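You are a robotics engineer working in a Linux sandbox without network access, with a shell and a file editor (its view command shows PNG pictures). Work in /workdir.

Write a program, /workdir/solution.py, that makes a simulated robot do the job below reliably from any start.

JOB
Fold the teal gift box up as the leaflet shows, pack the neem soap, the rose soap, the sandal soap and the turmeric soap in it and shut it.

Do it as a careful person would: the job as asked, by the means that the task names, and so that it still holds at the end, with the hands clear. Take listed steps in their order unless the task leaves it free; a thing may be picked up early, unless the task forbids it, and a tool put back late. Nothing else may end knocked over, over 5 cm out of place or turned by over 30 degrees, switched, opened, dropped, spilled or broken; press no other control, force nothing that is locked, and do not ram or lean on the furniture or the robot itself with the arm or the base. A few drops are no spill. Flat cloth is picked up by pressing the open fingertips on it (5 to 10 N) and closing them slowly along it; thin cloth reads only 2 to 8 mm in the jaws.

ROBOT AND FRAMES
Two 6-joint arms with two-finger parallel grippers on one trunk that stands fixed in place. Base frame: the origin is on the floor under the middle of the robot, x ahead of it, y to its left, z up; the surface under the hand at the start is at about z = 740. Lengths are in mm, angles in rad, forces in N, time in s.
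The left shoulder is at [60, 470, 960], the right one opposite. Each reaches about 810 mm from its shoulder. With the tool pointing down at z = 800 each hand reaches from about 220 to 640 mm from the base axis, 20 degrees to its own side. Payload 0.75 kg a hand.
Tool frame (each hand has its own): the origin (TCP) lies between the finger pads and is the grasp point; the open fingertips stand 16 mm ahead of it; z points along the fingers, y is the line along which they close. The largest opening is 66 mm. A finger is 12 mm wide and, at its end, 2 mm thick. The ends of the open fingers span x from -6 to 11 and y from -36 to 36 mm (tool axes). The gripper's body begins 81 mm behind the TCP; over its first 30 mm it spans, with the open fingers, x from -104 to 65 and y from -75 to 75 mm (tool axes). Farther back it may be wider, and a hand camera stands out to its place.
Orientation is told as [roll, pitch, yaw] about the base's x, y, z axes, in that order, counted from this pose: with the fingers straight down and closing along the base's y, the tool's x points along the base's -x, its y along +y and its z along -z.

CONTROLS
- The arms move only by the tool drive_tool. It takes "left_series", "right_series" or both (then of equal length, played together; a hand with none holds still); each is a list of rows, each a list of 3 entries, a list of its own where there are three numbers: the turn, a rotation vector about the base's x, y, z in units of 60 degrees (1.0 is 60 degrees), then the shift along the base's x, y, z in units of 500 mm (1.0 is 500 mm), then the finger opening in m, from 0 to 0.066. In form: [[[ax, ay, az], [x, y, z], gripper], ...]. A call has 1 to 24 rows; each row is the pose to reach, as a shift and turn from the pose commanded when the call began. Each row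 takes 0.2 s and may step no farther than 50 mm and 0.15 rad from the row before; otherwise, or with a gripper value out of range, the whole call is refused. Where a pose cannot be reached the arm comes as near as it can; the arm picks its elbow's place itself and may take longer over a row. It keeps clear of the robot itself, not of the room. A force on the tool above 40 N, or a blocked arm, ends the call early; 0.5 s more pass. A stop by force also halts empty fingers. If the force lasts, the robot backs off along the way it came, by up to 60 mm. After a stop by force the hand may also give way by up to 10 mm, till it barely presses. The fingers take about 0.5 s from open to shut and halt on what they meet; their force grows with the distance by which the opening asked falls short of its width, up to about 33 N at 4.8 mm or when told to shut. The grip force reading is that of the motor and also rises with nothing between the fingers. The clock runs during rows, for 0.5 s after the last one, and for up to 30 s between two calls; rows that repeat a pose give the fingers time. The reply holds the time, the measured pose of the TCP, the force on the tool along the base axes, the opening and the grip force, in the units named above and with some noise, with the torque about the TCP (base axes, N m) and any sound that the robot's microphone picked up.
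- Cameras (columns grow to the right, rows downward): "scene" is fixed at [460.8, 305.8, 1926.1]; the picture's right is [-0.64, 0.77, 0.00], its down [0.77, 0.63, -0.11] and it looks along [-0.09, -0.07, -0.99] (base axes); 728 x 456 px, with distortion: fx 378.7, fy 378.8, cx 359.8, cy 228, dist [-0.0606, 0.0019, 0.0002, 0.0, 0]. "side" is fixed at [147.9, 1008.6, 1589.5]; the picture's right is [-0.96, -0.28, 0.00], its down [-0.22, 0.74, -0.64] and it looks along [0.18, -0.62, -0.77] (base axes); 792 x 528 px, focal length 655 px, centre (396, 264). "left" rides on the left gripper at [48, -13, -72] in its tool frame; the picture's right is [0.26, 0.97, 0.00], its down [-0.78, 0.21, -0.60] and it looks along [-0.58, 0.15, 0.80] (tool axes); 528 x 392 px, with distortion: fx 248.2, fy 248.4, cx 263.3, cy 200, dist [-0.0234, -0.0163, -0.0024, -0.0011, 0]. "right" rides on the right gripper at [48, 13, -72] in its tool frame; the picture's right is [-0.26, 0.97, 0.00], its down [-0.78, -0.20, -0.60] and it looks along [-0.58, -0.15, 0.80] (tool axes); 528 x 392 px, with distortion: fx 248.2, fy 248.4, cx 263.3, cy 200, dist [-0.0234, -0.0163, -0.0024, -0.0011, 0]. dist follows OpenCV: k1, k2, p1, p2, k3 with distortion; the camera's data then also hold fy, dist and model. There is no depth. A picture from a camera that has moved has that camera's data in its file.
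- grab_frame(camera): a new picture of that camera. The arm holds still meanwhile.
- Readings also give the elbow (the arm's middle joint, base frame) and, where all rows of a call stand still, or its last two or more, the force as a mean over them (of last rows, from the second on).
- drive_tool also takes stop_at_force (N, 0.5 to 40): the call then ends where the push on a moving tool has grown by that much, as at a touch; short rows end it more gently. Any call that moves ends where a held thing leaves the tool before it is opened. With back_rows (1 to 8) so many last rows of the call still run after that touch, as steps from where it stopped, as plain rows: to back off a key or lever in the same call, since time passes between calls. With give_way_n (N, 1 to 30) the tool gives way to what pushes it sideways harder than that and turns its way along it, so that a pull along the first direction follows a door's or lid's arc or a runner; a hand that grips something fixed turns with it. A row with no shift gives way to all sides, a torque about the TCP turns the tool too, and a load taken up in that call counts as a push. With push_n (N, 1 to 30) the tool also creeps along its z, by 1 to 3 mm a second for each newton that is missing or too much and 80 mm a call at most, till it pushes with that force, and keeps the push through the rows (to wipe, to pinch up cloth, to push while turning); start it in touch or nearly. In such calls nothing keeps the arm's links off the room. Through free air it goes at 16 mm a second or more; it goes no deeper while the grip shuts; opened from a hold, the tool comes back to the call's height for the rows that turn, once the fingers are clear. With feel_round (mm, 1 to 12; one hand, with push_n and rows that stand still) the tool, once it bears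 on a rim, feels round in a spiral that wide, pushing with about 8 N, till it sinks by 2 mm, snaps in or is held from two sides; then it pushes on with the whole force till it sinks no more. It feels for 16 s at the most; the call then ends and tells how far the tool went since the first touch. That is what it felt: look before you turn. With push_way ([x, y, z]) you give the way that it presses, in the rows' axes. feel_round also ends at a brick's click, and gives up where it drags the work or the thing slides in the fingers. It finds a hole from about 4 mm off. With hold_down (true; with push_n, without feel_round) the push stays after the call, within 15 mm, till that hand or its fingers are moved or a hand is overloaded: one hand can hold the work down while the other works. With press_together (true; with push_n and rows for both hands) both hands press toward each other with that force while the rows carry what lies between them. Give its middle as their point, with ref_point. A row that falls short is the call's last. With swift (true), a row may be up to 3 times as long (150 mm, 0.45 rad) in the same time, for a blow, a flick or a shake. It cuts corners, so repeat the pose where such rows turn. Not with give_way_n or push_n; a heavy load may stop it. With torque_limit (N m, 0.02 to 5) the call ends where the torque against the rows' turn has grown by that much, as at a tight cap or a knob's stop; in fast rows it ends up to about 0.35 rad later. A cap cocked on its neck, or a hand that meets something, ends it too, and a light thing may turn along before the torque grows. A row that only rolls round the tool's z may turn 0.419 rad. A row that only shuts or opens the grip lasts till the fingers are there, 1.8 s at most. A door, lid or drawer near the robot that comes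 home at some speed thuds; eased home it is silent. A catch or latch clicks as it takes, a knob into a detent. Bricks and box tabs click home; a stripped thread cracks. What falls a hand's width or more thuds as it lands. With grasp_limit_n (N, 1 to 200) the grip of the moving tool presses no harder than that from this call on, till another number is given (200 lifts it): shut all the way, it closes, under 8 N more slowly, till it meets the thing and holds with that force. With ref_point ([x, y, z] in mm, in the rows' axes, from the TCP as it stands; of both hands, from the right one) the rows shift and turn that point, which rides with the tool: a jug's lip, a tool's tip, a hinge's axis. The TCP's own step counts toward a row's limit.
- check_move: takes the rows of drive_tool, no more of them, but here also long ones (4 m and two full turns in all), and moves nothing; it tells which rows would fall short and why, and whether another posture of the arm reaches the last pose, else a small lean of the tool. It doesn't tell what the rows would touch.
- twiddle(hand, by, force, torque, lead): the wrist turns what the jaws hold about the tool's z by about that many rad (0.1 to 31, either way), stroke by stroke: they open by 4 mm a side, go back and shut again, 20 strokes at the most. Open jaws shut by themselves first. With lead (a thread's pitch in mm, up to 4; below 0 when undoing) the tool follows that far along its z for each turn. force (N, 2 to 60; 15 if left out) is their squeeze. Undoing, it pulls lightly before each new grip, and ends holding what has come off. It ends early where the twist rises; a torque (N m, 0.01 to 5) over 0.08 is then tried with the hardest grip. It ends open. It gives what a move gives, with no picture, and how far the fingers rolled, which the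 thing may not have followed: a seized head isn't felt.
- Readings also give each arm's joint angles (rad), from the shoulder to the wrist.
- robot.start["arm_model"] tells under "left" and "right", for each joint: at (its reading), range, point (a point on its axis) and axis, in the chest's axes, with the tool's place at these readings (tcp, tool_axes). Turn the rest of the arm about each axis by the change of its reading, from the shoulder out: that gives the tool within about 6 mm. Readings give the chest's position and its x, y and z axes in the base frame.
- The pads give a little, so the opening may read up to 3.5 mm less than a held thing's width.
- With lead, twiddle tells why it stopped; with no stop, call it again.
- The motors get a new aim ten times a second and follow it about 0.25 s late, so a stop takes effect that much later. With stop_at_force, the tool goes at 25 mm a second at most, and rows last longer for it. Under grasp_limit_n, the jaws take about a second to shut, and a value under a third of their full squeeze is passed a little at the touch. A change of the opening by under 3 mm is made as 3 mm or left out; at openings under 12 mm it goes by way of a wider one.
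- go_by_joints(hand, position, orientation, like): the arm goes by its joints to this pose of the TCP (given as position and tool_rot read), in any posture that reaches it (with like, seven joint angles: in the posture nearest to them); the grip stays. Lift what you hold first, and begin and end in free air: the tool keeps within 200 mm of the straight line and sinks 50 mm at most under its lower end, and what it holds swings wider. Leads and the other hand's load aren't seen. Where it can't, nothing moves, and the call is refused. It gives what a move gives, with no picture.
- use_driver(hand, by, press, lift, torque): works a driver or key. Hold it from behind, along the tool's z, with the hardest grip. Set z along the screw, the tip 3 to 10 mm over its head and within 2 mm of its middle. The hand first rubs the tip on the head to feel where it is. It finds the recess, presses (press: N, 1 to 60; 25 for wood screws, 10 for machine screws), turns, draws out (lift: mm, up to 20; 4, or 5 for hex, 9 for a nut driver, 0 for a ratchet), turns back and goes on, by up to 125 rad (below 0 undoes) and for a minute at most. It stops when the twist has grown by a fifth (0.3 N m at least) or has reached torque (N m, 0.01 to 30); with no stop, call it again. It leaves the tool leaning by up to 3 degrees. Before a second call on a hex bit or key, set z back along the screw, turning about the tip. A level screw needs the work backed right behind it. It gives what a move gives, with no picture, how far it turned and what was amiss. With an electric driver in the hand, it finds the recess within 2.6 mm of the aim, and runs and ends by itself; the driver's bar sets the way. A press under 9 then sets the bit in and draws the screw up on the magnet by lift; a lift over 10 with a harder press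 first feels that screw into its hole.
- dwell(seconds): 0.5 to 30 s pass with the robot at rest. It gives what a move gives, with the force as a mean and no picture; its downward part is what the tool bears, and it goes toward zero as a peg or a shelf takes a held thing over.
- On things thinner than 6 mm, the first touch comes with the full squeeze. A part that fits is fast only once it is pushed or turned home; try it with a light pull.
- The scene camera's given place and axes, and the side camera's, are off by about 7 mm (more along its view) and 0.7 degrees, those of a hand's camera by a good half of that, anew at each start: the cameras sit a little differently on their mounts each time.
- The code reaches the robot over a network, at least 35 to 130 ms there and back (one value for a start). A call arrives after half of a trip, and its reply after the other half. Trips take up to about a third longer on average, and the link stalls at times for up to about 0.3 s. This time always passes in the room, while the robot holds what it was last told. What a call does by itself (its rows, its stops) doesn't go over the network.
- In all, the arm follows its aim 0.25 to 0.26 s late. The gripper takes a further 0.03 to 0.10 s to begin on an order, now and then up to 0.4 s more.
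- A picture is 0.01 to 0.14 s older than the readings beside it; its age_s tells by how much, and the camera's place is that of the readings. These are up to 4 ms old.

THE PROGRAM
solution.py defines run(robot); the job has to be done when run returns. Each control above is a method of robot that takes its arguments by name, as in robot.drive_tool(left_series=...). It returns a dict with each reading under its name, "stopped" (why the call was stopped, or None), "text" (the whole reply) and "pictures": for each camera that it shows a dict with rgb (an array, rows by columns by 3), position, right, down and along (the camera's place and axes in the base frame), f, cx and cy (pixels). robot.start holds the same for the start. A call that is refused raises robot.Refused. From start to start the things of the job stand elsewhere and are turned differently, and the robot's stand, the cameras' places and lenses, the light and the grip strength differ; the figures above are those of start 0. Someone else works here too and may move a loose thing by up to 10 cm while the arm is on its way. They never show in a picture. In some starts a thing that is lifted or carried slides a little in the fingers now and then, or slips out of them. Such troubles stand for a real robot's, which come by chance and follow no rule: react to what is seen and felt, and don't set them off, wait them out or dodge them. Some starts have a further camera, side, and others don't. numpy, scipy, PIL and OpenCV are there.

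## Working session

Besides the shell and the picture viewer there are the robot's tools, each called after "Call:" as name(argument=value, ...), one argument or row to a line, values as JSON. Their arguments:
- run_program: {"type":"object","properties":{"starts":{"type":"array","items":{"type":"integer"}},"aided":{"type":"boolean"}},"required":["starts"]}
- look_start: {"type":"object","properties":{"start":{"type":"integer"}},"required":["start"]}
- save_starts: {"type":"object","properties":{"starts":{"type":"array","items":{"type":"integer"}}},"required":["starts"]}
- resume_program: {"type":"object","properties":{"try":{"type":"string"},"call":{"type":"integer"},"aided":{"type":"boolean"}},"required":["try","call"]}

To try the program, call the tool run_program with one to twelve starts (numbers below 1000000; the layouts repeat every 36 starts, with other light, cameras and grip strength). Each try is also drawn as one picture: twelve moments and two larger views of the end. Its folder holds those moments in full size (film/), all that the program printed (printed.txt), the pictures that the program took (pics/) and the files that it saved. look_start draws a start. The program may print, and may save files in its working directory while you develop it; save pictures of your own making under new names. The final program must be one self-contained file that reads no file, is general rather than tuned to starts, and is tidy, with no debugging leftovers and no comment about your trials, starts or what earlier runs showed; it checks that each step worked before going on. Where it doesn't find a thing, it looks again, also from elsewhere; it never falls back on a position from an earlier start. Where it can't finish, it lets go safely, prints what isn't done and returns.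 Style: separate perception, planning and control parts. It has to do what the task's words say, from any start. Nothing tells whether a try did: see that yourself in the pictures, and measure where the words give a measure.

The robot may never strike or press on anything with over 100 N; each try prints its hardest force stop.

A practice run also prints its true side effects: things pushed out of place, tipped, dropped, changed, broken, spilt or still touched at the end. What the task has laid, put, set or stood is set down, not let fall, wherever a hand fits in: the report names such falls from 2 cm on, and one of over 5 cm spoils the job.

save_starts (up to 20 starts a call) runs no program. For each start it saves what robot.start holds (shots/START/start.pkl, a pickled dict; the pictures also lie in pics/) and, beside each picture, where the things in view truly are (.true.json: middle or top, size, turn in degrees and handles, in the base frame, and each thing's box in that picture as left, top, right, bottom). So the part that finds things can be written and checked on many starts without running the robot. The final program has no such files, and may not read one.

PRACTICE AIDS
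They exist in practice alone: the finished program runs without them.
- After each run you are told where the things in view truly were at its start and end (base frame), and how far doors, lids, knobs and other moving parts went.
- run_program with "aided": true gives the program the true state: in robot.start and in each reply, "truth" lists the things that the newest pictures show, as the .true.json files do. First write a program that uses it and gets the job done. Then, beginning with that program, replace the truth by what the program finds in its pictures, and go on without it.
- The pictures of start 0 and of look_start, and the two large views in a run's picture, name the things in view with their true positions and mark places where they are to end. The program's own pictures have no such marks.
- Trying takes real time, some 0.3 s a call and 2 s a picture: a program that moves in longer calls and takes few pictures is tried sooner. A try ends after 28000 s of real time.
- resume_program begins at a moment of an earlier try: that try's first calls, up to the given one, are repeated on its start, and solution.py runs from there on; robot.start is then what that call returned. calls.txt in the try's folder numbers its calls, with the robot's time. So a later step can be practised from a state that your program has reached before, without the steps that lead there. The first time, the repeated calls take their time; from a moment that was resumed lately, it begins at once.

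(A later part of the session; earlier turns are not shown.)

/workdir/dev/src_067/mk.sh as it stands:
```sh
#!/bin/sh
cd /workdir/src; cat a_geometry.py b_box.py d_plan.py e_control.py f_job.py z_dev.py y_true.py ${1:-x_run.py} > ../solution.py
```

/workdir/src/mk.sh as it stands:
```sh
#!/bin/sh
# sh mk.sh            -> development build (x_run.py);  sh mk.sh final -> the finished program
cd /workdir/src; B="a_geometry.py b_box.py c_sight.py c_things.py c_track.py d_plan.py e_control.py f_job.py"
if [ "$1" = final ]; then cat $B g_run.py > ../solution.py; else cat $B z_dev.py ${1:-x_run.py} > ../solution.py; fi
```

```bash
cd /workdir && cat src/e_control.py src/g_run.py src/z_dev.py src/x_run.py mk.sh
```

```text
# ======================================================================================
# Arm control
# ======================================================================================

class Blocked(Exception):
    """A move cannot go on: the hand has met something, the place is out of reach, or the work has moved."""


class Link:
    """The robot, its arms and its latest readings."""

    def __init__(self, robot):
        self.robot, self.readings, self.clicks = robot, robot.start, 0
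        self.arms = {side: Arm(self, side) for side in SHOULDER}

    def wait(self, seconds):
        self.readings = self.robot.dwell(seconds=seconds)

    def play(self, plans, **options):
        """Send each arm its steps of (joints, opening, push), at once; go on where only a grip has lost touch."""
        while all(plans.values()):
            calls = {arm: arm.rows(steps[:24 if len(plans) == 1 else 12]) for arm, steps in plans.items()}
            length = max(len(rows) for rows, _ in calls.values())
            self.readings = self.robot.drive_tool(**options, **{
                arm.side + '_series': rows + rows[-1:] * (length - len(rows)) for arm, (rows, _) in calls.items()})
            self.clicks += self.readings['text'].count('click')
            why = self.readings['stopped'] or ('out of reach' if 'out of reach' in self.readings['text'] else None)
            if why:
                self.recover(plans)
                if 'left the tool' not in why:
                    raise Blocked(why)
                arm = next(iter(plans))
                done = int(np.argmin([np.abs(q - arm.state.q).sum() for q, _, _ in plans[arm][:len(calls[arm][1])]]))
            else:
                for arm, (_, states) in calls.items():
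                    arm.commanded, arm.state = states[-1]
                    done = len(states)
            plans = {arm: steps[done:] for arm, steps in plans.items()}

    def recover(self, moved):
        """A stop ends the commands of both arms, so a hand that was holding the box down presses anew."""
        for arm in self.arms.values():
            push = arm.state.push
            if arm in moved:
                arm.state = arm.state._replace(gap=min(WIDEST, arm.width()))
            if arm in moved or self.readings['stopped']:
                arm.relax()
                if arm not in moved and push.any():
                    arm.follow([arm.aim()._replace(push=push)])


class Arm:
    """One arm, commanded in true coordinates, ahead of its joints' play, sag and give."""
    PLAY = vec(3, 16, 8, 2, 4.5, 3.5) / 1000        # rad
    SAG = vec(0, 3.2, 1.1, 8, 3, 0) / 1000          # rad per N m of its own weight
    STIFFNESS = vec(105, 245, 280, 30, 80, 12)      # N m per rad
    State = namedtuple('State', 'q heading gap push')

    def __init__(self, link, side):
        self.link, self.side = link, side
        self.offsets, self.shift = np.zeros(6), np.zeros(3)   # true less read: joints, and place
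        self.state = self.State(self.joints(), np.zeros(6), min(WIDEST, self.width()), np.zeros(3))
        self.relax()

    def width(self):
        return self.link.readings[self.side + '_width']

    def grip_force(self):
        return self.link.readings[self.side + '_grip_force']

    def joints(self):
        """Joint readings, worked back from the tool's pose, which is told more finely."""
        readings = self.link.readings
        fine = inverse(self.side, vec(*readings[self.side + '_position']), tool_axes(readings, self.side))
        coarse = np.delete(readings[self.side + '_joint angles'], 2) * JOINT_SIGNS[self.side]
        return fine if np.abs(fine - coarse).max() < 0.05 else coarse

    def pose_at(self, q):
        p, R = forward(self.side, q + self.offsets)
        return p + self.shift, R

    def measured(self):
        return Way(*self.pose_at(self.joints()), self.width())

    def aim(self):
        return Way(*self.pose_at(self.state.q), self.state.gap, self.state.push)

    def solve(self, way):
        q = inverse(self.side, way.p - self.shift, way.R) - self.offsets
        if joint_margin(q) < 0.01:
            raise Blocked('out of reach')
        return q

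    def command(self, state):
        p, R, points, directions = chain(self.side, state.q)
        masses = ((0.8, points[1:3].mean(0), 2), (0.75, points[2:4].mean(0), 3), (1.0, points[3] + R[:, 2] * 85, 6))

        def torques(force, at):
            return (directions * np.cross((at - points) / 1000, force)).sum(1)

        weight = sum(torques(-9.81 * mass * UP, at) * (np.arange(6) < borne_by) for mass, at, borne_by in masses)
        return (state.q - self.SAG * weight + self.PLAY * state.heading
                + torques(state.push, p + R @ TIP) / self.STIFFNESS)

    def relax(self):
        """Take the present pose for the one that was aimed at."""
        self.state = self.state._replace(q=self.joints(), push=np.zeros(3))
        self.commanded = self.command(self.state)

    def rows(self, steps):
        """The rows of one call, and the command and the state after each step that they take."""
        origin, start = forward(self.side, self.commanded)
        rows, states, state, last = [], [], self.state, self.commanded
        for q, gap, push in steps:
            state = self.State(q, np.clip(state.heading + (q - state.q) / 0.0015, -1, 1), gap, push)
            command = self.command(state)
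            (p0, R0), (p1, R1) = forward(self.side, last), forward(self.side, command)
            parts = int(max(np.linalg.norm(p1 - p0) / 46, np.linalg.norm(turn_between(R0, R1)) / 0.14)) + 1
            if rows and len(rows) + parts > 24:
                break
            for part in np.linspace(last, command, parts + 1)[1:]:
                p, R = forward(self.side, part)
                rows.append([(turn_between(start, R) / (np.pi / 3)).tolist(), ((p - origin) / 500).tolist(),
                             float(np.clip(gap, 0, WIDEST)) / 1000])
            last = command
            states.append((command, state))
        return rows, states

    def follow(self, ways, step=30.0, spin=0.11, jaw=100.0, **options):
        """Go straight from way to way, by at most so many mm, rad and mm of opening a row."""
        steps, a = [], self.aim()
        for b in ways:
            rotation = turn_between(a.R, b.R)
            count = int(max(np.linalg.norm(b.p - a.p) / step, np.linalg.norm(rotation) / spin,
                            abs(b.gap - a.gap) / jaw, np.linalg.norm(b.push - a.push) / 8)) + 1
            for t in np.linspace(0, 1, count + 1)[1:]:
                way = Way(a.p + (b.p - a.p) * t, Rotation.from_rotvec(rotation * t).as_matrix() @ a.R, 0)
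                steps.append((self.solve(way), a.gap + (b.gap - a.gap) * t, a.push + (b.push - a.push) * t))
            a = b
        self.link.play({self: steps}, **options)

    def reach(self, way, tolerance=0.7, tries=2):
        """Go to a way through free air, and mend what is left of the error."""
        for _ in range(tries):
            self.relax()
            self.follow([way])
            if np.linalg.norm(self.measured().p - way.p) < tolerance:
                break

    def travel(self, way, height):
        """Rise, and swing by the joints to above a way, with the fingertips so high over the table."""
        def above(w):
            """Joints on the way up from w, drawing in where the arm is too short."""
            top = max(w.p[2], TABLE + height + TIP[2])
            inward = unit((SHOULDER[self.side] - w.p) * (1, 1, 0))
            for z in np.linspace(w.p[2], top, int((top - w.p[2]) / 35) + 2)[1:]:
                spots = vec(*w.p[:2], z) - self.shift + np.arange(0, 200, 5)[:, None] * inward
                joints = inverse(self.side, spots, w.R) - self.offsets
                if joint_margin(joints).max() > 0.02:
                    yield joints[np.argmax(joint_margin(joints) > 0.02)]

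        self.relax()
        rise, fall = [self.state.q, *above(self.aim())], [self.solve(way), *above(way)]
        count = int((np.abs(fall[-1] - rise[-1]) / vec(0.08, 0.08, 0.08, 0.13, 0.13, 0.13)).max()) + 1
        swing = [*np.linspace(rise[-1], fall[-1], count + 1)[1:], fall[-1]]
        self.link.play({self: [(q, self.state.gap, np.zeros(3)) for q in rise[1:]] + [(q, way.gap, np.zeros(3)) for q in swing]})

    def pinch(self, force):
        self.follow([self.aim().opened(0)] * 3, jaw=8, grasp_limit_n=force)

    def let_go(self, gap=26.0, distance=APPROACH):
        way = self.aim().shifted(0).opened(gap)
        self.follow([way, way, way.backed(distance)], jaw=12)

    def press(self, way):
        """Come down on the way's point and bear on it with its push."""
        self.reach(way.shifted(UP * 4.5))
        self.follow([way.shifted(UP * 0.5), way], step=3)

    def press_flat(self, way):
        """Press on something that lies flat on the table, and learn from the touch how high the hand truly is."""
        self.press(way)
        for _ in range(4):
            error = self.measured().p[2] - way.p[2] - 0.5
            if error > 8:
                raise Blocked('the hand has come down on something')
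            self.shift[2] -= error
            if abs(error) < 0.9:
                return
            self.follow([way], step=3)

    def lift(self, by=70.0):
        way = self.aim()
        self.follow([way.shifted(UP * 3), way.shifted(UP * by)])


def run(robot):
    job = Job(robot)
    for number, (_, step) in enumerate(job.steps):
        try:
            step()
        except (Unfinished, Blocked, robot.Refused) as why:
            print(f'Not done ({why}):', ', '.join(name for name, _ in job.steps[number:]))
            job.free_hands()
            return
    print('The box is folded, packed and shut.')


# ---- development only
import os, pickle, time, traceback
np.set_printoptions(linewidth=220, suppress=True, precision=0)
NAMES = {n: 'teal gift box ' + n.replace('wing', 'lid wing').replace('flap', 'lid flap') for n in CREASES}
SHORT = {n: ''.join(w[0] for w in n.split()) for n in CREASES}
class D: override, peeking, job, records = True, set(), None, []
def log(*a):
    with open('log.txt', 'a') as f: print(*[round(float(x), 1) if isinstance(x, (float, np.floating)) else x for x in a], file=f)
class Counting:
    def __init__(s, robot): s.robot, s.n, s.start, s.t, s.Refused = robot, 0, robot.start, 0, robot.Refused
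    def __getattr__(s, name):
        def call(**kw):
            r = getattr(s.robot, name)(**kw); s.n += 1
            if name == 'grab_frame': s.last = r
            else:
                s.t = r['time']; t = [l for l in r['text'].split('\n') if any(w in l.lower() for w in ('heard', 'reach'))]
                if t or (r['stopped'] and 'left the tool' not in r['stopped']): log('  !!', s.n, [k[0] for k in kw if 'series' in k], (r['stopped'] or '')[:70], str(t)[:100])
            return r
        return call
def true_box(th, x):
    """Pose and angles from the truth, nan where not in view."""
    out = np.full(17, np.nan)
    for n, f in NAMES.items():
        if f in th: out[ANGLE[n]] = th[f]['now']
    if 'teal gift box' in th:
        b = th['teal gift box']; yaw = x[2] + (b['yaw'] + 90 - x[2] + 180) % 360 - 180; num = den = 0
        for n in ('left side', 'right side', 'front wall', 'back wall'):
            if NAMES[n] in th:
                a = np.cross(PANELS[n].outward, UP) @ turn(UP, yaw).T; t = vec(*th[NAMES[n]]['axis']); c = np.cross(a, t * np.sign(a @ t))[2]; num += np.degrees(c); den += 1
        out[:3] = *b['centre'][:2], yaw + (num / den if den else 0)
    return out
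class TracedEyes(Eyes):
    def shoot(s, *cameras):
        out = []
        for c in cameras:
            p = Eyes.shoot(s, c)[0]; p.n, p.truth = s.robot.n, {t['name']: t for t in s.robot.last.get('truth') or []}; out.append(p)
        return out
    def adopt(s, fit): s.fit = fit; return Eyes.adopt(s, fit)
    def report(s, kind, pictures, before, guesses, ok, t0):
        th = {}
        for p in pictures[-3:]: th.update(p.truth)
        x = s.fit.x; true = true_box(th, x); e = x[:17] - true
        D.records.append(dict(kind=kind, pics=[(p.n, p.camera) for p in pictures], before=before, guesses=guesses, after=x, true=true, th=th, ok=ok))
        pickle.dump((s.mounts, D.records), open('records.pkl', 'wb'))
        show = [n for n in CREASES if abs(x[ANGLE[n]] - before[ANGLE[n]]) > 4 or abs(e[ANGLE[n]]) > 5 or any(n in g for g in guesses)]
        with np.printoptions(precision=1):
            log(s.robot.n, f't{s.robot.t:.0f}', kind, np.int32(x[:3]), 'e', e[:3], f'{s.fit.agreeing}/{s.fit.contradicted}', '' if ok else 'UNSOUND',
                *[f"{SHORT[n]}={x[ANGLE[n]]:.0f}" + ('' if np.isnan(true[ANGLE[n]]) else f"({true[ANGLE[n]]:.0f})") for n in show], f'{time.process_time() - t0:.1f}s')
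        if D.override and kind == 'look' and th:
            if np.nanmax(np.abs(np.r_[e[:3], 0]) / (3.5, 3.5, 1.5, 1)) > 1 and D.job.fine: s.box.pose = true[:3].copy(); log('   OVERRIDE pose')
            for n in CREASES:
                if abs(e[ANGLE[n]]) > 7 or not ok and not np.isnan(true[ANGLE[n]]): s.box.angles[n] = true[ANGLE[n]]; log('   OVERRIDE', n)
            return True
        return ok
    def calibrate(s, pictures, search=False):
        b, t0 = s.unknowns(), time.process_time(); ok = s.report('cal', pictures, b, [], Eyes.calibrate(s, pictures, search), t0)
        if len(pictures) > 3: log('   errors', s.errors)
        D.job.fine = len(pictures) > 10
        return ok
    def locate(s, pictures, guesses):
        b, t0 = s.unknowns(), time.process_time(); return s.report('look', pictures, b, guesses, Eyes.locate(s, pictures, guesses), t0)
    def box_is_in_place(s, pictures):
        ok = Eyes.box_is_in_place(s, pictures); x = s.unknowns(); th = {**pictures[0].truth, **pictures[1].truth}
        f = fit_edges(pictures[1:], x, x, np.r_[3, 3, 1, np.zeros(44)], (4, 3, 2)); true = true_box(th, x)
        D.records.append(dict(kind='hover', pics=[(p.n, p.camera) for p in pictures], before=x, guesses=[], after=f.x, true=true, th=th, ok=ok))
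        with np.printoptions(precision=1): log('   hover', s.robot.n, pictures[1].camera, (f.x - x)[:3], f'{f.agreeing}/{f.contradicted}', '' if ok else f'MOVED {true[:3] - x[:3]}')
        return ok if not (D.override and th) or np.isnan(true[0]) else np.abs(true[:2] - x[:2]).max() < (8 if D.job.fine else 20)
def peek(tag, arm=None, cams=('scene',)):
    job = D.job; th = {}
    for p in job.eyes.shoot(*cams): th.update(p.truth)
    true = true_box(th, job.eyes.unknowns()); o = ''; back = turn(UP, -job.box.pose[2]); seen = job.__dict__.setdefault('shown', np.zeros(17))
    if arm: o = f"{arm.side[0]} err {back @ (arm.measured().p - arm.aim().p)} w {arm.width()}/{arm.state.gap:.0f} g {arm.grip_force()} F {back @ job.link.readings[arm.side + '_force']}"
    log('     ', job.link.robot.n, tag, o, '|', np.r_[(back @ vec(*(true - job.eyes.unknowns()[:17])[:2], 0))[:2], true[2] - job.box.pose[2]], *[f'{SHORT[n]}={true[ANGLE[n]]:.0f}' for n in CREASES if abs(true[ANGLE[n]] - seen[ANGLE[n]]) > 1.5])
    job.shown = np.where(np.abs(true - seen) > 1.5, true, seen)
STACK = []
def traced(cls, name, brief=None):
    plain = getattr(cls, name)
    def wrapper(s, *a, **k):
        if brief: log(' ', name, *brief(s, *a, **k))
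        STACK.append(name)
        try: return plain(s, *a, **k)
        except Blocked as why: log('   blocked in', name, why) if brief else 0; raise
        finally: STACK.pop()
    setattr(cls, name, wrapper)
for name in ('turn_ears', 'roll_front', 'raise_wall', 'lock_front', 'close_lid', 'raise_lid', 'tuck_flap', 'free_hands'): traced(Job, name, lambda s, *a: [])
for name in ('slide', 'carry', 'push_box', 'slide_tray'): traced(Job, name, lambda s, g: [np.array(g).ravel()])
for name in ('prise', 'bend'): traced(Job, name, lambda s, arm, lever, *a: [arm.side, lever.hinge[:2], lever.flip])
traced(Job, 'pack_soap', lambda s, n, *a: [n])
def after(cls, name, then):
    plain = getattr(cls, name)
    def wrapper(s, *a, **k): r = plain(s, *a, **k); then(s, r, *a); return r
    setattr(cls, name, wrapper)
def followed(arm, r, *a):
    if STACK and STACK[-1] in D.peeking and sys._getframe(2).f_code.co_name == STACK[-1]: peek(f'L{sys._getframe(2).f_lineno}', arm, ('scene', OTHER[arm.side]))
import sys
after(Arm, 'follow', followed)
after(Arm, 'pinch', lambda s, r, f: log('   pinch', s.width(), s.grip_force()))
after(Arm, 'press_flat', lambda s, r, w: log('   touch', s.side, s.shift[2], 'err', np.round(s.measured().p - w.p, 1).tolist()))
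after(Link, 'wait', lambda s, r, t: STACK[-1:] in (['prise'], ['bend']) and log('   widths', *[a.width() for a in s.arms.values()]))
def seen_tray(s, r):
    th = {k: v for p in s.pictures[-3:] for k, v in p.truth.items()}; t = th.get('guest soap tray')
    log('  tray', s.tray, t and s.tray - (*t['centre'][:2], s.tray[2] - (s.tray[2] - t['yaw'] + 90) % 180 + 90))
after(Job, 'look_for_tray', seen_tray)
def seen_soap(s, r, name):
    th = {k: v for p in s.pictures[-3:] for k, v in p.truth.items()}; t = th.get(name)
    log('  ', name, r, 'in box', (turn(UP, -s.box.pose[2]) @ (r - s.box.pose))[:2], t and ('e', r - (*t['centre'][:2], r[2] - (r[2] - t['yaw'] + 90) % 180 + 90), t['centre'][2], t['tilt']))
after(Job, 'look_for_soap', seen_soap)
def keep(job, *_):
    arms = {k: {f: tuple(v) if f == 'state' else v for f, v in a.__dict__.items() if f != 'link'} for k, a in job.arms.items()}
    job.kept[job.link.robot.n] = pickle.dumps((arms, job.box.pose, job.box.angles, job.eyes.errors, job.eyes.mounts, job.tray, job.home, job.watching, job.fine))
    pickle.dump((job.kept, job.planner and job.planner.room.__dict__), open('kept.pkl', 'wb'))
after(Job, 'look', keep); after(Job, 'calibrate', keep)
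def begin(robot, source=None, n=None):
    job = D.job = Job.__new__(Job); job.kept, job.fine = {}, False
    if source and 'pictures' not in robot.start or source and len(robot.start['pictures']) < 3: robot.start['pictures'] = pickle.load(open('/workdir/shots/0/start.pkl', 'rb'))['pictures']
    Job.__init__(job, Counting(robot)); job.eyes.__class__ = TracedEyes
    if source:
        kept, room = pickle.load(open(f'/workdir/runs/{source}/kept.pkl', 'rb')); job.link.robot.n = n
        arms, job.box.pose, job.box.angles, job.eyes.errors, job.eyes.mounts, job.tray, job.home, job.watching, job.fine = pickle.loads(kept[n])
        job.planner = Planner(Room.__new__(Room)); job.planner.room.__dict__.update(room)
        for k, d in arms.items(): job.arms[k].__dict__.update(d); job.arms[k].state = Arm.State(*d['state'])
    return job
def steps(job, first=0, last=99):
    try:
        for name, step in job.steps[first:last]: log('==', name); step()
        print('DONE', job.link.robot.n, job.link.robot.t)
    except (Unfinished, Blocked) as why: log('UNFINISHED', why); print('UNFINISHED', name, why)
    except Exception: log(traceback.format_exc()); print(traceback.format_exc()[-500:])
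def run(robot):
    robot.start['pictures'] = pickle.load(open('/workdir/shots/33/start.pkl', 'rb'))['pictures']
    link = Link(Counting(robot)); arm = link.arms['right']
    for k in range(2):
        try: arm.travel(watching_way(270, -400, 340, Box().middle()), 170); print('fine'); break
        except Blocked as why: print([l for l in link.readings['text'].split('\n') if 'left' not in l and 'chest' not in l])
    for c in ('side', 'scene'): robot.grab_frame(camera=c)cat: mk.sh: No such file or directory
```

```bash
cd /workdir && cat src/f_job.py
```

```text
# ======================================================================================
# The job
# ======================================================================================

EARS = {'right': ('right front ear', 'left front ear'), 'left': ('right back ear', 'left back ear')}
OTHER = {'left': 'right', 'right': 'left'}
# Poses of the box that suit the stages of the work.
FOR_BLANK, FOR_RIGHT_SIDE, FOR_FRONT, FOR_SOAPS = vec(345, 40, 0), vec(355, -25, 25), vec(345, -30, 95), vec(335, -10, 85)
FOR_RIGHT_WING, FOR_LEFT_WING, FOR_LID = vec(340, -10, 112), vec(345, -5, 72), vec(330, 30, 90)
LOCKED = {'front wall': 90, 'wall top': 90, 'inner wall': 89}
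SHUT = {'back wall': 88, 'lid': 92, 'flap': 90, 'left wing': 90, 'right wing': 90}


class Bench:
    """What all steps of the job share: looking, keeping the arms out of each other's way, and moving things about."""

    def __init__(self, robot):
        self.link, self.eyes = Link(robot), Eyes(robot)
        self.arms, self.box = self.link.arms, self.eyes.box
        self.watching = {}   # the arms that are out of the way, and the point that each one looks at
        self.pictures = self.planner = self.tray = None

    # ---- The arms

    def take(self, side, alone=True):
        """The arm for a move; the other one gets out of its way."""
        if alone and OTHER[side] not in self.watching:
            self.park(OTHER[side])
        self.watching.pop(side, None)
        return self.arms[side]

    def park(self, *sides):
        target = self.box.middle()
        for side in sides:
            if side not in self.watching or np.linalg.norm(self.watching[side] - target) > 70:
                self.arms[side].travel(watching_way(270, sign(side) * 400, 340, target), 170)
                self.watching[side] = target

    def attempt(self, move, *arguments):
        """Makes a move; where that is broken off, the hands let go and draw back."""
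        try:
            move(*arguments)
            return True
        except Blocked:
            self.free_hands()
            return False

    def free_hands(self):
        for side in sorted(self.arms.keys() - self.watching.keys(), key=lambda side: self.arms[side].state.push.any()):
            arm = self.arms[side]
            for distance in (60, 30, 10):
                with suppress(Blocked):
                    arm.relax()
                    arm.let_go(min(WIDEST, arm.width() + 14), distance)
                    break

    def placed(self, ways):
        return [way.placed(self.box.pose) for way in ways]

    def hover(self, arm, way, height):
        """Brings a hand over a way, and sees that the box is still where it was."""
        arm.travel(way.placed(self.box.pose), height)
        if not self.eyes.box_is_in_place(self.eyes.shoot('scene', arm.side)):
            raise Blocked('the box has been moved')

    def grip(self, arm, way, force, gap=30):
        self.hover(arm, way.opened(gap).backed(APPROACH), 70)
        arm.reach(way.opened(gap).placed(self.box.pose))
        arm.pinch(force)

    def hold(self, option):
        arm = self.take(option.side, alone=False)
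        self.hover(arm, option.ways[0], 80)
        arm.press_flat(option.ways[0].placed(self.box.pose))
        return arm

    # ---- Looking

    def look(self, *guesses):
        """Finds the box anew, with the hands that hold nothing out of the way; from other places where that fails."""
        self.park(*[side for side, arm in self.arms.items() if not arm.state.push.any()])
        self.pictures = self.eyes.shoot(*CAMERAS)
        for x, y in ((420, 200), (260, 200), (400, 120)):
            if self.eyes.locate(self.pictures, guesses or [{}]):
                return
            self.free_hands()
            self.pictures = self.pictures_from({side: [watching_way(x, sign(side) * y, 300, self.box.middle())]
                                                for side in self.arms})
        raise Unfinished('the box is not to be seen')

    def pictures_from(self, views):
        """Pictures of each hand from its ways, and then of all cameras with the arms out of the way."""
        pictures = []
        for side, ways in views.items():
            for way in ways:
                self.take(side).travel(way, way.p[2] - TABLE - TIP[2])
                self.link.wait(0.5)
                pictures += self.eyes.shoot(side)
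        self.park(*self.arms)
        self.link.wait(0.5)
        return pictures + self.eyes.shoot(*CAMERAS)

    def calibrate(self, views):
        for attempt in range(3):
            self.pictures = self.pictures_from(views)
            if self.eyes.calibrate(self.pictures[-len(CAMERAS):], search=attempt or not views) and self.eyes.calibrate(self.pictures):
                for side, arm in self.arms.items():
                    arm.offsets, arm.shift = self.eyes.joint_errors(side), np.zeros(3)
                return
        raise Unfinished('the flat blank is not to be seen')

    def look_for_tray(self):
        for x, y in ((420, -300), (300, -150), (450, -150)):
            self.tray, clearness = find_tray(self.eyes.views(self.pictures))
            if clearness > 0.2:
                return
            self.pictures = self.pictures_from({'right': [viewing_way(x, y, 300, 0, 0)]})
        raise Unfinished('the tray is not to be seen')

    # ---- Moving the box and the tray

    def ready(self, steps, usual, angles=(), also_clear_of=()):
        """An option for each of the steps; the box is moved first where that is needed."""
        trays = [self.tray, *also_clear_of]
        for ease, room in ((0.09, 4), (0.06, 0), (0.04, 0), (0.04, 0), (0.02, -5)):
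            shape = {**self.box.angles, **dict(angles)}
            chosen = [self.planner.choose(options, self.box.pose, ease) for options in steps]
            if None not in chosen and self.planner.clearance(self.box.pose, shape, trays)[0] > room:
                return chosen
            if max(self.box.angles['left side'], self.box.angles['right side']) > 55:
                self.attempt(self.carry, self.planner.box_place(steps, shape, trays, usual))
            else:
                self.attempt(self.slide, self.planner.box_place(steps, shape, trays, self.box.pose, turnable=False))
            self.look()
        raise Unfinished('the box cannot be brought within reach')

    def slide(self, goal):
        """Drags the flat blank under a pressing finger."""
        options = [Option(side, [holding_way(u, v, 0, flip)._replace(push=-7 * UP)], None)
                   for side in SHOULDER for flip in FLIPS for u, v in ((40, 0), (40, 50), (40, -50))]
        option = max(options, key=lambda option: min(0.15, self.planner.comfort(option, [self.box.pose, goal]).min()))
        self.take(option.side)
        arm = self.hold(option)
        arm.follow([option.ways[0].placed(goal)], step=12)
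        self.box.pose = goal
        arm.lift()

    def carry(self, goal):
        """Moves the box over the table by one of its sides."""
        option, path = self.planner.carrying(self.box, goal, [self.tray])
        arm = self.take(option.side)
        self.grip(arm, option.ways[0], 25)
        arm.follow([option.ways[0].placed(pose) for pose in path], step=15, spin=0.07)
        self.box.pose = path[-1]
        arm.let_go()

    def move_tray(self, goal, sideways_first=False):
        for _ in range(4):
            if np.linalg.norm((goal - self.tray)[:2]) < 18:
                return
            self.attempt(self.slide_tray, [vec(self.tray[0], *goal[1:])] * sideways_first + [goal])
            self.look()
            self.look_for_tray()
        raise Unfinished('the tray cannot be moved')

    def slide_tray(self, stops):
        """Drags the tray under a finger that presses on its floor, between the soaps."""
        soaps = [find_soap(self.eyes.views(self.pictures), name, TRAY_FLOOR) for name in SOAP_HUES]
        offset = free_spot(self.tray, [pose for pose, shares in soaps if shares.max() > 0.35])
        yaw = np.degrees(np.arctan2(*(self.tray[:2] - SHOULDER['right'][:2])[::-1]))
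        ways = [tray_way(pose + offset, yaw) for a, b in zip([self.tray, *stops], stops) for pose in np.linspace(a, b, 6)]
        arm = self.take('right')
        arm.travel(ways[0], 70)
        arm.press_flat(ways[0])
        arm.follow(ways[1:], step=12)
        arm.lift()


class Job(Bench):
    """The steps of the job."""

    def __init__(self, robot):
        super().__init__(robot)
        self.home = None
        self.steps = [('clearing the work place', self.get_ready), ('folding the sides up', self.fold_sides),
                      ('folding the ears in', self.fold_ears), ('locking the front wall', self.fold_front),
                      ('folding the wings and the flap', self.fold_lid_edges), ('packing the soaps', self.pack_soaps),
                      ('shutting the lid', self.shut_lid), ('putting the tray back', self.tidy_up)]

    # ---- Getting ready

    def get_ready(self):
        self.calibrate({})
        self.calibrate({'right': [watching_way(x, y, height, self.box.middle())
                                  for x, y, height in ((330, -260, 220), (480, -130, 140), (290, -60, 130))]})
        self.planner = Planner(Room(self.eyes.views(self.pictures)[-len(CAMERAS)]))
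        self.look_for_tray()
        self.home = self.tray.copy()
        flat, usual = self.box.angles, vec(*FOR_BLANK[:2], self.box.pose[2])
        sides_up = {**flat, 'left side': 90, 'right side': 90}
        boxes = [(usual, flat), (FOR_RIGHT_SIDE, flat)] + [(pose, sides_up) for pose in np.linspace(FOR_RIGHT_SIDE, FOR_FRONT, 6)]
        self.move_tray(self.planner.tray_place(self.tray, boxes, 35, 690), sideways_first=True)
        goal = self.planner.box_place([lever_options('left side', 'left')], flat, [self.tray], usual, turnable=False)
        for _ in range(3):
            if np.linalg.norm((goal - self.box.pose)[:2]) > 30:
                self.attempt(self.slide, vec(*goal[:2], self.box.pose[2]))
                self.look()
        self.calibrate({side: calibrating_ways(side) for side in self.arms})

    # ---- Panels that lie flat

    def angle(self, name):
        return self.box.angles[name] + (self.box.angles['wall top'] if name == 'inner wall' else 0)

    def fold(self, name, side, usual, least, beyond=160):
        """Creases a panel beyond upright, till it stands at the least angle by itself."""
        crease = 'wall top' if name == 'inner wall' else name
        for _ in range(12):
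            if self.angle(name) >= least:
                return
            lever = self.ready([lever_options(name, side)], usual, {name: 90})[0].choice
            arm, angle = self.take(side), self.angle(name)
            if angle < 11:
                self.attempt(self.prise, arm, lever, angle)
            else:
                self.attempt(self.bend, arm, lever, angle, beyond)
            self.look({crease: 24 if angle < 11 else 0.55 * min(beyond, 80 + angle)}, {crease: self.box.angles[crease]})
        raise Unfinished(f'the {name} does not stay up')

    def land(self, arm, way):
        self.hover(arm, way, 65)
        arm.press_flat(way.placed(self.box.pose))

    def leave(self, arm, lever, behind, tilt):
        """Frees the panel while the heel still holds the card, and draws back."""
        arm.state = arm.state._replace(gap=arm.width())
        arm.follow(self.placed([lever.way(behind, tilt, WIDEST)]), jaw=8)
        arm.follow(self.placed([lever.way(behind, tilt, WIDEST, 3), lever.way(behind, tilt, WIDEST, 25),
                                lever.way(behind, 15, WIDEST, 60)]), step=20)

    def prise(self, arm, lever, angle):
        behind, tilt = lever.close, -3 if angle < 4 else 0
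        gap = lever.depth + behind + 4
        self.land(arm, lever.way(behind, tilt, gap))
        arm.follow(self.placed([lever.way(behind, tilt, gap - 4.5).opened(20)]), grasp_limit_n=11)
        self.link.wait(0.5)
        if arm.width() < lever.depth + behind - 11:   # the toe has slipped over the edge
            return self.leave(arm, lever, behind, 0)
        arm.follow(self.placed(lever.prising(behind, tilt, arm.width())))
        self.link.wait(4)
        self.leave(arm, lever, behind, 47)

    def bend(self, arm, lever, angle, goal):
        behind = min(0.78 * lever.depth, WIDEST - 5 - lever.depth * cos(angle))
        self.land(arm, lever.way(behind, 0, WIDEST - 1))
        arm.follow(self.placed(lever.bending(behind, angle, goal)), jaw=4, grasp_limit_n=16)
        self.link.wait(4)
        self.leave(arm, lever, behind, lever.TILT)

    def fold_sides(self):
        self.fold('left side', 'left', self.box.pose, 81)
        self.fold('right side', 'right', FOR_RIGHT_SIDE, 81)

    def fold_lid_edges(self):
        self.fold('right wing', 'left', FOR_RIGHT_WING, 84, 157)
        self.fold('left wing', 'left', FOR_LEFT_WING, 40, 88)
        self.fold('flap', 'left', FOR_LEFT_WING, 40, 88)

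    # ---- The ears

    def fold_ears(self):
        holds = {'right': holding_options('left', 185, 20), 'left': holding_options('right', -145, -25)}
        for _ in range(7):
            todo = {side: [name for name in names if self.box.angles[name] < 74] for side, names in EARS.items()}
            steps = {side: [holds[side]] + [ear_options(name, self.box.angles, side) for name in names]
                     for side, names in todo.items() if names}
            if not steps:
                return
            side = next(iter(steps))
            hold, *options = self.ready(sum(steps.values(), []), FOR_FRONT)
            if not self.attempt(self.turn_ears, hold, dict(zip(todo[side], options))):
                self.look(*[{name: angle} for name in todo[side] for angle in (self.box.angles[name], 86)])
        raise Unfinished('the ears do not stay in')

    def turn_ears(self, hold, options):
        self.take(hold.side)
        holder = self.hold(hold)
        for name, option in options.items():
            arm, start = self.take(option.side, alone=False), max(-12, self.box.angles[name])
            there, back = (ear_ways(name, self.box.angles, option.choice, np.linspace(a, b, int(abs(b - a) / 8) + 2))
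                           for a, b in ((start, 152), (152, 92)))
            self.grip(arm, there[0], 25, 38)
            arm.follow(self.placed(there[1:]), spin=0.145)
            self.link.wait(3)
            arm.follow(self.placed(back[1:]), spin=0.145)
            arm.let_go()
            self.look({name: 86}, {name: start})
        holder.lift()

    # ---- The front wall

    def front_is_locked(self):
        return self.box.angles['front wall'] > 80 and self.angle('inner wall') > 160

    def fold_front(self):
        self.fold('inner wall', 'right', FOR_FRONT, 52, 115)
        for _ in range(5):
            hold, raising, rolling, seating = self.ready([
                holding_options('left', 48, 45),
                [Option('right', with_approach(wall_raising_ways(self.box.angles, flip)[0][::4]), flip) for flip in FLIPS],
                [Option('right', Roller(flip).keys(), Roller(flip)) for flip in FLIPS],
                [Option('right', [seating_way(flip)], None) for flip in FLIPS]], FOR_FRONT)
            self.attempt(self.roll_front, hold, raising.choice, rolling.choice)
            self.look({'front wall': 86, 'wall top': 72, 'inner wall': 105}, {'front wall': 50, 'wall top': 60, 'inner wall': 40},
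                      {name: self.box.angles[name] for name in LOCKED})
            for _ in range(3):
                if self.box.angles['front wall'] < 72:
                    break
                clicks = self.link.clicks
                self.attempt(self.lock_front, rolling.choice, seating.ways[0])
                self.look(LOCKED, {'front wall': 50, 'wall top': 60, 'inner wall': 40})
                if self.front_is_locked() and self.link.clicks > clicks:
                    return
        raise Unfinished('the inner wall does not lock')

    def roll_front(self, hold, flip, roller):
        """Stands the front wall up and rolls the inner wall over it, till its tabs stand on the base."""
        self.take(hold.side)
        holder = self.hold(hold)
        if self.box.angles['front wall'] < 14:
            self.raise_wall(self.take('right', alone=False), flip)
        arm, wall = self.take('right', alone=False), self.box.angles['front wall']
        self.hover(arm, roller.behind_wall(wall), 100)
        arm.reach(roller.behind_wall(wall).placed(self.box.pose))
        arm.follow(self.placed(roller.standing(wall)), step=10)
        arm.follow(self.placed(roller.tucking()), jaw=3, step=4, spin=0.06, grasp_limit_n=200)
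        arm.follow(self.placed([roller.astride(24, 3, -10)._replace(push=-6 * UP)]), step=3)
        arm.relax()
        arm.follow([arm.aim().shifted(turn(UP, self.box.pose[2]) @ X * -4).opened(0)] * 3)
        arm.relax()
        arm.let_go(30, 80)
        self.park('right')
        holder.lift()

    def raise_wall(self, arm, flip):
        up, back = wall_raising_ways(self.box.angles, flip)
        self.grip(arm, up[0], 20)
        arm.follow(self.placed(up[1:]))
        self.link.wait(2)
        arm.follow(self.placed(back))
        arm.let_go()
        self.look({'front wall': 21}, {'front wall': 0})

    def lock_front(self, roller, seating):
        """Squeezes both walls together, slides the fingers down them till the tabs click in, and presses them home."""
        arm, astride = self.take('right'), roller.way(-10, 12, 0, 26)
        self.hover(arm, astride, 75)
        arm.reach(astride.placed(self.box.pose))
        arm.pinch(200)
        arm.relax()
        down = arm.aim()._replace(gap=0, push=-15 * UP)
        arm.follow([down])
        arm.follow([down] * 3, grasp_limit_n=8)
        arm.relax()
        arm.let_go(26, 70)
        arm.travel(seating.placed(self.box.pose), 70)
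        arm.press(seating.placed(self.box.pose))
        arm.lift(40)

    # ---- The soaps

    def pack_soaps(self):
        places = [[Option('right', [soap_way(vec(u, v + off, CARD), 90, flip, 44)], flip) for flip in FLIPS]
                  for u, v, off in SOAP_PLACES]
        self.look_for_tray()
        goal = self.planner.tray_place(self.tray, [(FOR_SOAPS, self.box.angles)], 25, 490)
        self.ready(places, FOR_SOAPS, also_clear_of=[goal])
        self.move_tray(goal)
        for name, options, (_, _, off) in zip(SOAP_HUES, places, SOAP_PLACES):
            for _ in range(4):
                self.attempt(self.pack_soap, name, self.look_for_soap(name), self.ready([options], FOR_SOAPS)[0].ways[0], off)
                self.look()
                if is_packed(self.look_for_soap(name), self.box.pose):
                    break
            else:
                raise Unfinished(f'the {name} is not in the box')

    def look_for_soap(self, name):
        for x, y in ((380, -120), (450, -280), (300, -280), (0, 0)):
            pose, shares = find_soap(self.eyes.views(self.pictures), name, TRAY_FLOOR)
            if shares.max() > 0.4:
                return pose
            if x:
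                self.pictures = self.pictures_from({'right': [viewing_way(x, y, 260, 45, 0)]})
        raise Unfinished(f'the {name} is not to be seen')

    def pack_soap(self, name, soap, down, off):
        arm, along = self.take('right'), off * np.sign(down.R[1, 0])
        arm.travel(picking_way(soap, along), 110)
        pictures = self.eyes.shoot('scene', 'right')
        closer, shares = find_soap(self.eyes.views(pictures), name, TRAY_FLOOR)
        if shares.max() < 0.4 or np.linalg.norm((closer - soap)[:2]) > 15:
            raise Blocked('the soap has been moved')
        arm.reach(picking_way(closer, along).shifted(UP * 35), tries=1)
        arm.reach(picking_way(closer, along))
        arm.pinch(14)
        down = down.placed(self.box.pose).opened(0)
        for move in (lambda: arm.travel(down, 78), lambda: arm.reach(down.shifted(UP * 25)), lambda: arm.follow([down], step=10)):
            if arm.width() < 15:
                raise Blocked('the soap is not in the fingers')
            move()
        arm.follow([down.opened(45)] * 2 + [down.opened(45).backed(60)])

    # ---- The lid

    def lid_is_shut(self):
        return self.box.angles['back wall'] + self.box.angles['lid'] > 174

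    def shut_lid(self):
        for _ in range(4):
            front, raising, _ = self.ready([
                [Option('right', [front_holding_way()] + flap_reaching_ways() + flap_tucking_ways()[::5], None)],
                [Option('left', with_approach(lid_raising_ways(self.box.angles, flip)[0][::5]), flip) for flip in FLIPS],
                [Option('left', lid_lowering_ways(30, 1)[::3] + backing_ways(), None)]], FOR_LID)
            self.attempt(self.close_lid, front.ways[0], raising.choice)
            self.look(SHUT, {**SHUT, 'lid': 69, 'flap': 55}, {'back wall': 50, 'lid': 50, 'flap': 55, 'left wing': 55})
            if self.lid_is_shut():
                return
        raise Unfinished('the lid does not stay shut')

    def close_lid(self, front, flip):
        right = self.take('right')
        self.hover(right, front, 80)
        right.press(front.placed(self.box.pose))
        if self.box.angles['back wall'] < 20:
            self.raise_lid(self.take('left', alone=False), flip)
        left = self.take('left', alone=False)
        ways = self.placed(lid_lowering_ways(self.box.angles['back wall'], self.box.angles['lid']))
        left.travel(ways[0], 190)
        left.reach(ways[0])
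        left.follow(ways[1:], step=12)
        self.tuck_flap(left, right)

    def raise_lid(self, arm, flip):
        up, back = lid_raising_ways(self.box.angles, flip)
        self.grip(arm, up[0], 20)
        arm.follow(self.placed(up[1:]), step=20)
        self.link.wait(3)
        arm.follow(self.placed(back), step=20)
        arm.let_go(40)
        self.look({'back wall': 28, 'lid': 1, 'flap': self.box.angles['flap']}, {'back wall': 0})

    def tuck_flap(self, left, right):
        """The right hand takes the springy lid over from the left one, which then backs the box."""
        right.follow(self.placed(flap_reaching_ways()))
        self.box.pose[:2] = place(self.box.pose, -6 * X)[:2]   # the backing fingers push the box a little
        left.follow(self.placed(backing_ways()[:-1]))
        left.follow(self.placed(backing_ways()[-1:]), step=4)
        right.follow(self.placed(flap_tucking_ways()), step=8)
        self.link.wait(5)
        right.lift(100)
        left.follow([left.aim().backed(100)])

    # ---- Tidying up

    def tidy_up(self):
        self.look_for_tray()
        for _ in range(3):
            poses = np.c_[place(self.box.pose, np.arange(0, 260, 10)[:, None] * X)[:, :2], np.full(26, self.box.pose[2])]
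            clear = self.planner.clearance(poses, self.box.angles, np.linspace(self.tray, self.home, 5))
            if clear[0] > 8:
                break
            self.attempt(self.push_box, poses[np.argmax(np.minimum(clear, 20))])
            self.look()
        self.move_tray(self.home)
        if not self.lid_is_shut():
            raise Unfinished('the lid has come open')

    def push_box(self, goal):
        options = [Option('right', [box_pushing_way(flip)], None) for flip in FLIPS]
        way = max(options, key=lambda option: self.planner.comfort(option, [self.box.pose, goal]).min()).ways[0]
        arm = self.take('right')
        self.hover(arm, way.shifted(X * -15), 70)
        arm.reach(way.shifted(X * -15).placed(self.box.pose))
        arm.follow([way.placed(goal)], step=10)
        self.box.pose = goal
        arm.follow([arm.aim().backed(APPROACH)])
```

```bash
cd /workdir && cat src/mk.sh src/mock.py dev/p0.py dev/lay.py; ls runs | tail -12; ls runs/068_start6 | head; cat runs/068_start6/log.txt
```

```text
#!/bin/sh
# sh mk.sh            -> development build (x_run.py);  sh mk.sh final -> the finished program
cd /workdir/src; B="a_geometry.py b_box.py c_sight.py c_things.py c_track.py d_plan.py e_control.py f_job.py"
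if [ "$1" = final ]; then cat $B g_run.py > ../solution.py; else cat $B z_dev.py ${1:-x_run.py} > ../solution.py; fi
import os,sys,pickle,json,glob,runpy,numpy as np
sys.path.insert(0,'/workdir/dev')
import kin as K
from scipy.spatial.transform import Rotation as Rot
class Mock:
    class Refused(Exception): pass
    def __init__(s,n):
        s.start=pickle.load(open(f'/workdir/shots/{n}/start.pkl','rb')); s.th={}
        for f in glob.glob(f'/workdir/shots/{n}/pics/*.true.json'):
            for t in json.load(open(f))['things']: s.th[t['name']]=t
        s.r=dict(s.start); s.r['text']=''; s.t=0; s.calls=0; s.q={h:K.joints(s.r,h) for h in K.SH}; s.first=True; s.gap=99
    def put(s,h,q):
        s.q[h]=q; p,R=K.fk(h,q); s.r[h+'_position']=p; s.r[h+'_tool_rot']=Rot.from_matrix(R@K.R0).as_euler('xyz'); s.r[h+'_joint angles']=np.insert(q*K.SG[h],2,0)
    def hull(s,h):
        grid=lambda xs,ys,zs:np.array([[x,y,z] for x in np.linspace(*xs) for y in np.linspace(*ys) for z in np.linspace(*zs)])
        if not hasattr(s,'H'): s.H=np.r_[grid((-37,25,4),(-75,75,9),(-72,-103,3)),grid((40,62,2),(-28,28,4),(-73,-93,2)),grid((-114,-40,5),(-22,22,3),(-96,-145,4)),grid((-35,35,4),(-40,40,4),(-103,-230,7)),grid((-15,15,2),(-40,40,3),(16,-60,4))]
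        p,R=K.fk(h,s.q[h]); return p+s.H@R.T
    def drive_tool(s,**kw):
        from scipy.spatial import cKDTree
        for h in K.SH:
            ser=kw.get(h+'_series')
            if not ser: continue
            assert len(ser)<=24
            p0,R0=K.fk(h,s.q[h]); lp,lR=p0,R0; o='left' if h=='right' else 'right'; T=cKDTree(s.hull(o)); worst=[99,99]
            for a,d,g in ser:
                p=p0+np.array(d)*500; R=Rot.from_rotvec(np.array(a)*np.pi/3).as_matrix()@R0
                assert np.linalg.norm(p-lp)<50 and Rot.from_matrix(R@lR.T).magnitude()<0.15 and 0<=g<=0.066,(p-lp,Rot.from_matrix(R@lR.T).magnitude(),g)
                q=K.ik(h,p,R,s.q[h])
                if K.margin(q)<0: print('MOCK out of reach',h,p,q); continue
                s.put(h,q); lp,lR=p,R; s.r[h+'_width']=max(g*1000,55) if kw.get('grasp_limit_n')==11 else max(g*1000,39) if getattr(s,'doing',0)=='pack_soap' else g*1000; P=s.hull(h)
                worst=np.minimum(worst,[T.query(P,distance_upper_bound=60)[0].min(),np.maximum(P[:,0]-183,P[:,2]-830).min()])
            if worst[0]<18 or worst[1]<4: print('MOCK close',getattr(s,'doing',0),h,np.round(p),np.round(worst))
            n=len(ser)
        s.t+=0.5+0.2*n; s.calls+=1; s.r['time']=s.t; return dict(s.r)
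    def dwell(s,seconds): assert 0.5<=seconds<=30; s.t+=seconds; return dict(s.r)
    def grab_frame(s,camera): return {'pictures':s.r['pictures'],'truth':[],'text':''}
def dry(n,verbose):
    m=Mock(n); G={}; exec(open('/workdir/solution.py').read(),G); Eyes,Job=G['Eyes'],G['Job']; place,vec=G['place'],G['vec']; th=m.th; J=[]; said=[]
    b=th['teal gift box']; so=[v['centre'] for k,v in th.items() if k.endswith(' soap')]; t=th.get('guest soap tray',{'centre':np.mean(so,0),'yaw':45})
    S=dict(tray=np.array([*t['centre'][:2],t['yaw']%180],float),first=True,packed={}); scene=G['Picture']('scene',m.start['pictures']['scene'])
    Eyes.shoot=lambda s,*c:[scene]*len(c)
    def cal(s,p,search=False):
        if S['first']: s.box.pose=vec(*b['centre'][:2],b['yaw']+90.); S['first']=False
        return True
    def loc(s,p,g):
        s.box.angles.update({k:min(v,88) if 'side' in k else v for k,v in g[0].items()}); return True
    Eyes.calibrate,Eyes.locate,Eyes.box_is_in_place=cal,loc,lambda s,p:True
    G['find_tray']=lambda v:(S['tray'].copy(),1)
    G['find_soap']=lambda v,name,fl:(S['packed'].get(name,np.r_[place(S['tray'],vec(*[(42,52),(-42,52),(42,-52),(-42,-52)][list(G['SOAP_HUES']).index(name)],0))[:2],S['tray'][2]+90]),np.ones(1))
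    def wrap(name,then):
        f=getattr(Job,name)
        def w(s,*a):
            m.doing=name
            try: f(s,*a)
            except G['Blocked'] as e: print('MOCK blocked',name,e,s.box.pose); raise
            then(s,*a)
        setattr(Job,name,w)
    def tray(s,stops): S['tray']=stops[-1]; said.append('T%d,%d'%tuple(stops[-1][:2]))
    def soap(s,name,soap,down,off): S['packed'][name]=np.r_[place(s.box.pose,down.p-vec(0,off,0)+down.R@G['TIP'])[:2],s.box.pose[2]+90]
    def click(s,*a): s.link.clicks+=1
    wrap('slide_tray',tray); wrap('pack_soap',soap); wrap('lock_front',click)
    for k in('slide','carry','push_box'): wrap(k,lambda s,g,k=k:said.append(k[0]+'%d,%d,%d'%tuple(s.box.pose)))
    for k in('prise','bend','turn_ears','roll_front','close_lid'): wrap(k,lambda s,*a,k=k:said.append(k[0].upper()))
    G['Arm'].press_flat=G['Arm'].press
    G['print']=lambda *a:said.append(' '.join(a)[:60] if 'Not' in a[0] else 'ok')
    G['run'](m); print(n,m.calls,round(m.t),*said)
if __name__=='__main__':
    os.chdir('/tmp')
    for n in sys.argv[1:]: dry(int(n),0)
import sys,time,pickle,json,glob; sys.path.insert(0,'/workdir'); sys.path.insert(0,'/workdir/dev')
exec(''.join(open('/workdir/src/'+f).read() for f in('a_geometry.py','b_box.py','c_sight.py','c_things.py','c_track.py')))
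np.set_printoptions(linewidth=220,suppress=True,precision=1)
def mount_of(start,h):
    c=Picture(h,start['pictures'][h]); R=Rotation.from_euler('xyz',start[h+'_tool_rot']).as_matrix()@FINGERS_DOWN
    return R.T@(c.p-start[h+'_position']),R.T@c.R
def draw(pics,x,reach=2,zoom=1):
    out=[]
    for v in views_of(pics,x):
        im=cv2.resize(v.picture.rgb[...,::-1].astype(np.uint8),None,fx=zoom,fy=zoom,interpolation=cv2.INTER_CUBIC); sh=Shape(x)
        for P in sh.polygons(): cv2.polylines(im,[np.int32(((v.pixels(along_outline(P,10))+.5)*zoom-.5)*8)],True,(0,255,255),1,cv2.LINE_AA,3)
        for t in sh.match(v,reach).target: cv2.circle(im,tuple(np.int32((t+.5)*zoom)),1,(0,0,255),-1)
        out.append(im)
    return out
import sys; sys.path.insert(0,'..')
import json,glob,numpy as np,pickle
L={}
for s in range(36):
    th={}
    for f in glob.glob(f'/workdir/shots/{s}/pics/*.true.json'):
        for t in json.load(open(f))['things']: th[t['name']]=t
    L[s]=th
if __name__=='__main__':
    for s,th in L.items():
        b=th.get('teal gift box'); t=th.get('guest soap tray')
        st=pickle.load(open(f'/workdir/shots/{s}/start.pkl','rb'))
        print(s,b and (b['centre'][:2],round(b['yaw']+90)),t and (t['centre'][:2],round(t['yaw'])),'side' in st['pictures'])
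060_start9
061_start9
062_start9
063_start9
064_start9
065_start9
066_start9
067_start9
068_start19
068_start33
068_start6
069_start33
calls.txt
film
film.png
kept.pkl
log.txt
pics
printed.txt
records.pkl
solution.py
== clearing the work place
6 t9 cal [271 232   0] e [ 1.6 -0.8  0.5] 412/0  4.9s
6 t9 cal [272 232   0] e [ 2.4 -0.6  0.5] 401/0  0.7s
21 t33 cal [271 232   0] e [ 1.2 -0.3  0.6] 413/0  0.8s
21 t33 cal [273 233   0] e [3.3 0.8 0.3] 751/5  1.5s
   errors [ -4.   1.   7.   1.   0.   3.   0.  -0.  -0.   0.   0.   0.  -0.  -2.  -1.  30.   4.   6.   1.  -3.  -0.   2.   6.   5.  13.  -7.  -2. -10. -43.  47.]
  tray [ 394. -134.  142.] None
  slide_tray [ 394. -250.  142.  610. -250.  142.]
   touch right -2.3 err [-0.1, 0.7, 0.5]
33 t67 look [273 233   0] e [3.2 0.5 0.3] 385/0  0.3s
  tray [ 614. -238.  141.] None
  slide [330.  70.   0.]
   hover 36 left [ 2.5 -0.5  0. ] 19/4 
   touch left -1.1 err [1.0, -0.8, 0.5]
47 t88 look [326  86  -1] e [3.5 0.8 0.6] 398/2  0.4s
93 t173 cal [324  85   0] e [ 1.8 -1.   0.8] 454/2  0.8s
93 t173 cal [328  89  -1] e [5.3 3.1 0.7] 904/39  2.6s
   errors [ -5.   1.   8.   3.  -1.   2.   1.  -1.  -0.   1.  -0.  -0.   1.   0.  -3.  31.   3.   5.  -2.  -1.   2.   2.   6.   5.  15.  -3.  -6. -10. -44.  42.]
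== folding the sides up
  prise left [-35. 102.] 1
   hover 96 left [ 0.1 -0.8 -0.2] 61/4 
   touch left -1.6 err [-1.2, 0.3, 0.5]
   widths 56.4 66.0
   widths 44.2 66.0
110 t205 look [329  78  -1] e [5.6 3.5 0.5] 386/3  ls=27(26) 0.7s
   OVERRIDE pose
  bend left [-35. 102.] 1
   hover 113 left [5.2 3.4 0.2] 54/1 
   touch left -0.8 err [0.1, 0.3, 0.5]
   widths 10.5 66.0
124 t233 look [329  64  -1] e [5.9 4.  0.6] 396/1  ls=76(77) 0.9s
   OVERRIDE pose
  bend left [-35. 102.] 1
   hover 127 left [5.4 3.1 0.5] 47/2 
   touch left -0.9 err [0.0, 1.0, 0.5]
   widths 14.3 66.0
138 t261 look [330  58  -1] e [5.7 3.2 1. ] 388/45  ls=89(90) lfe=-0(-36) lbe=-0(-36) 0.7s
   OVERRIDE pose
   OVERRIDE left front ear
   OVERRIDE left back ear
  carry [370. -50.  30.]
   hover 141 left [4.8 2.6 0.9] 35/2 
   pinch 2.0 30.3
150 t284 look [375 -46  30] e [6.6 5.  0.8] 358/4  0.3s
   OVERRIDE pose
  prise right [ -35. -102.] -1
   hover 153 right [7.7 4.3 0.9] 58/8 
   touch right -2.3 err [-0.2, -0.3, 0.5]
   widths 65.6 53.7
   widths 65.6 44.9
167 t312 look [369 -37  30] e [5.5 4.  0.6] 326/5  rs=25(24) 0.7s
   OVERRIDE pose
  bend right [ -35. -102.] -1
   hover 170 right [7.  3.6 0.7] 40/1 
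   touch right -1.7 err [-0.3, -0.1, 0.5]
   widths 65.6 46.6
181 t336 look [369 -35  29] e [6.2 4.2 0.6] 296/3  rs=46(47) 0.8s
   OVERRIDE pose
  bend right [ -35. -102.] -1
   hover 184 right [7.6 3.5 0.6] 45/0 
   touch right -1.4 err [0.5, 0.2, 0.5]
   widths 65.6 13.9
194 t362 look [368 -30  29] e [6.1 4.5 0.4] 373/4  rs=80(83) rfe=-0(-7) 0.8s
   OVERRIDE pose
  bend right [ -35. -102.] -1
   hover 197 right [ 6.6  6.1 -0.1] 43/1 
   touch right -1.8 err [1.9, 1.4, 0.5]
   widths 65.6 15.6
208 t389 look [367 -22  29] e [6.3 4.9 0.5] 368/32  rs=86 rfe=-0(-23) 0.7s
   OVERRIDE pose
   OVERRIDE right front ear
```

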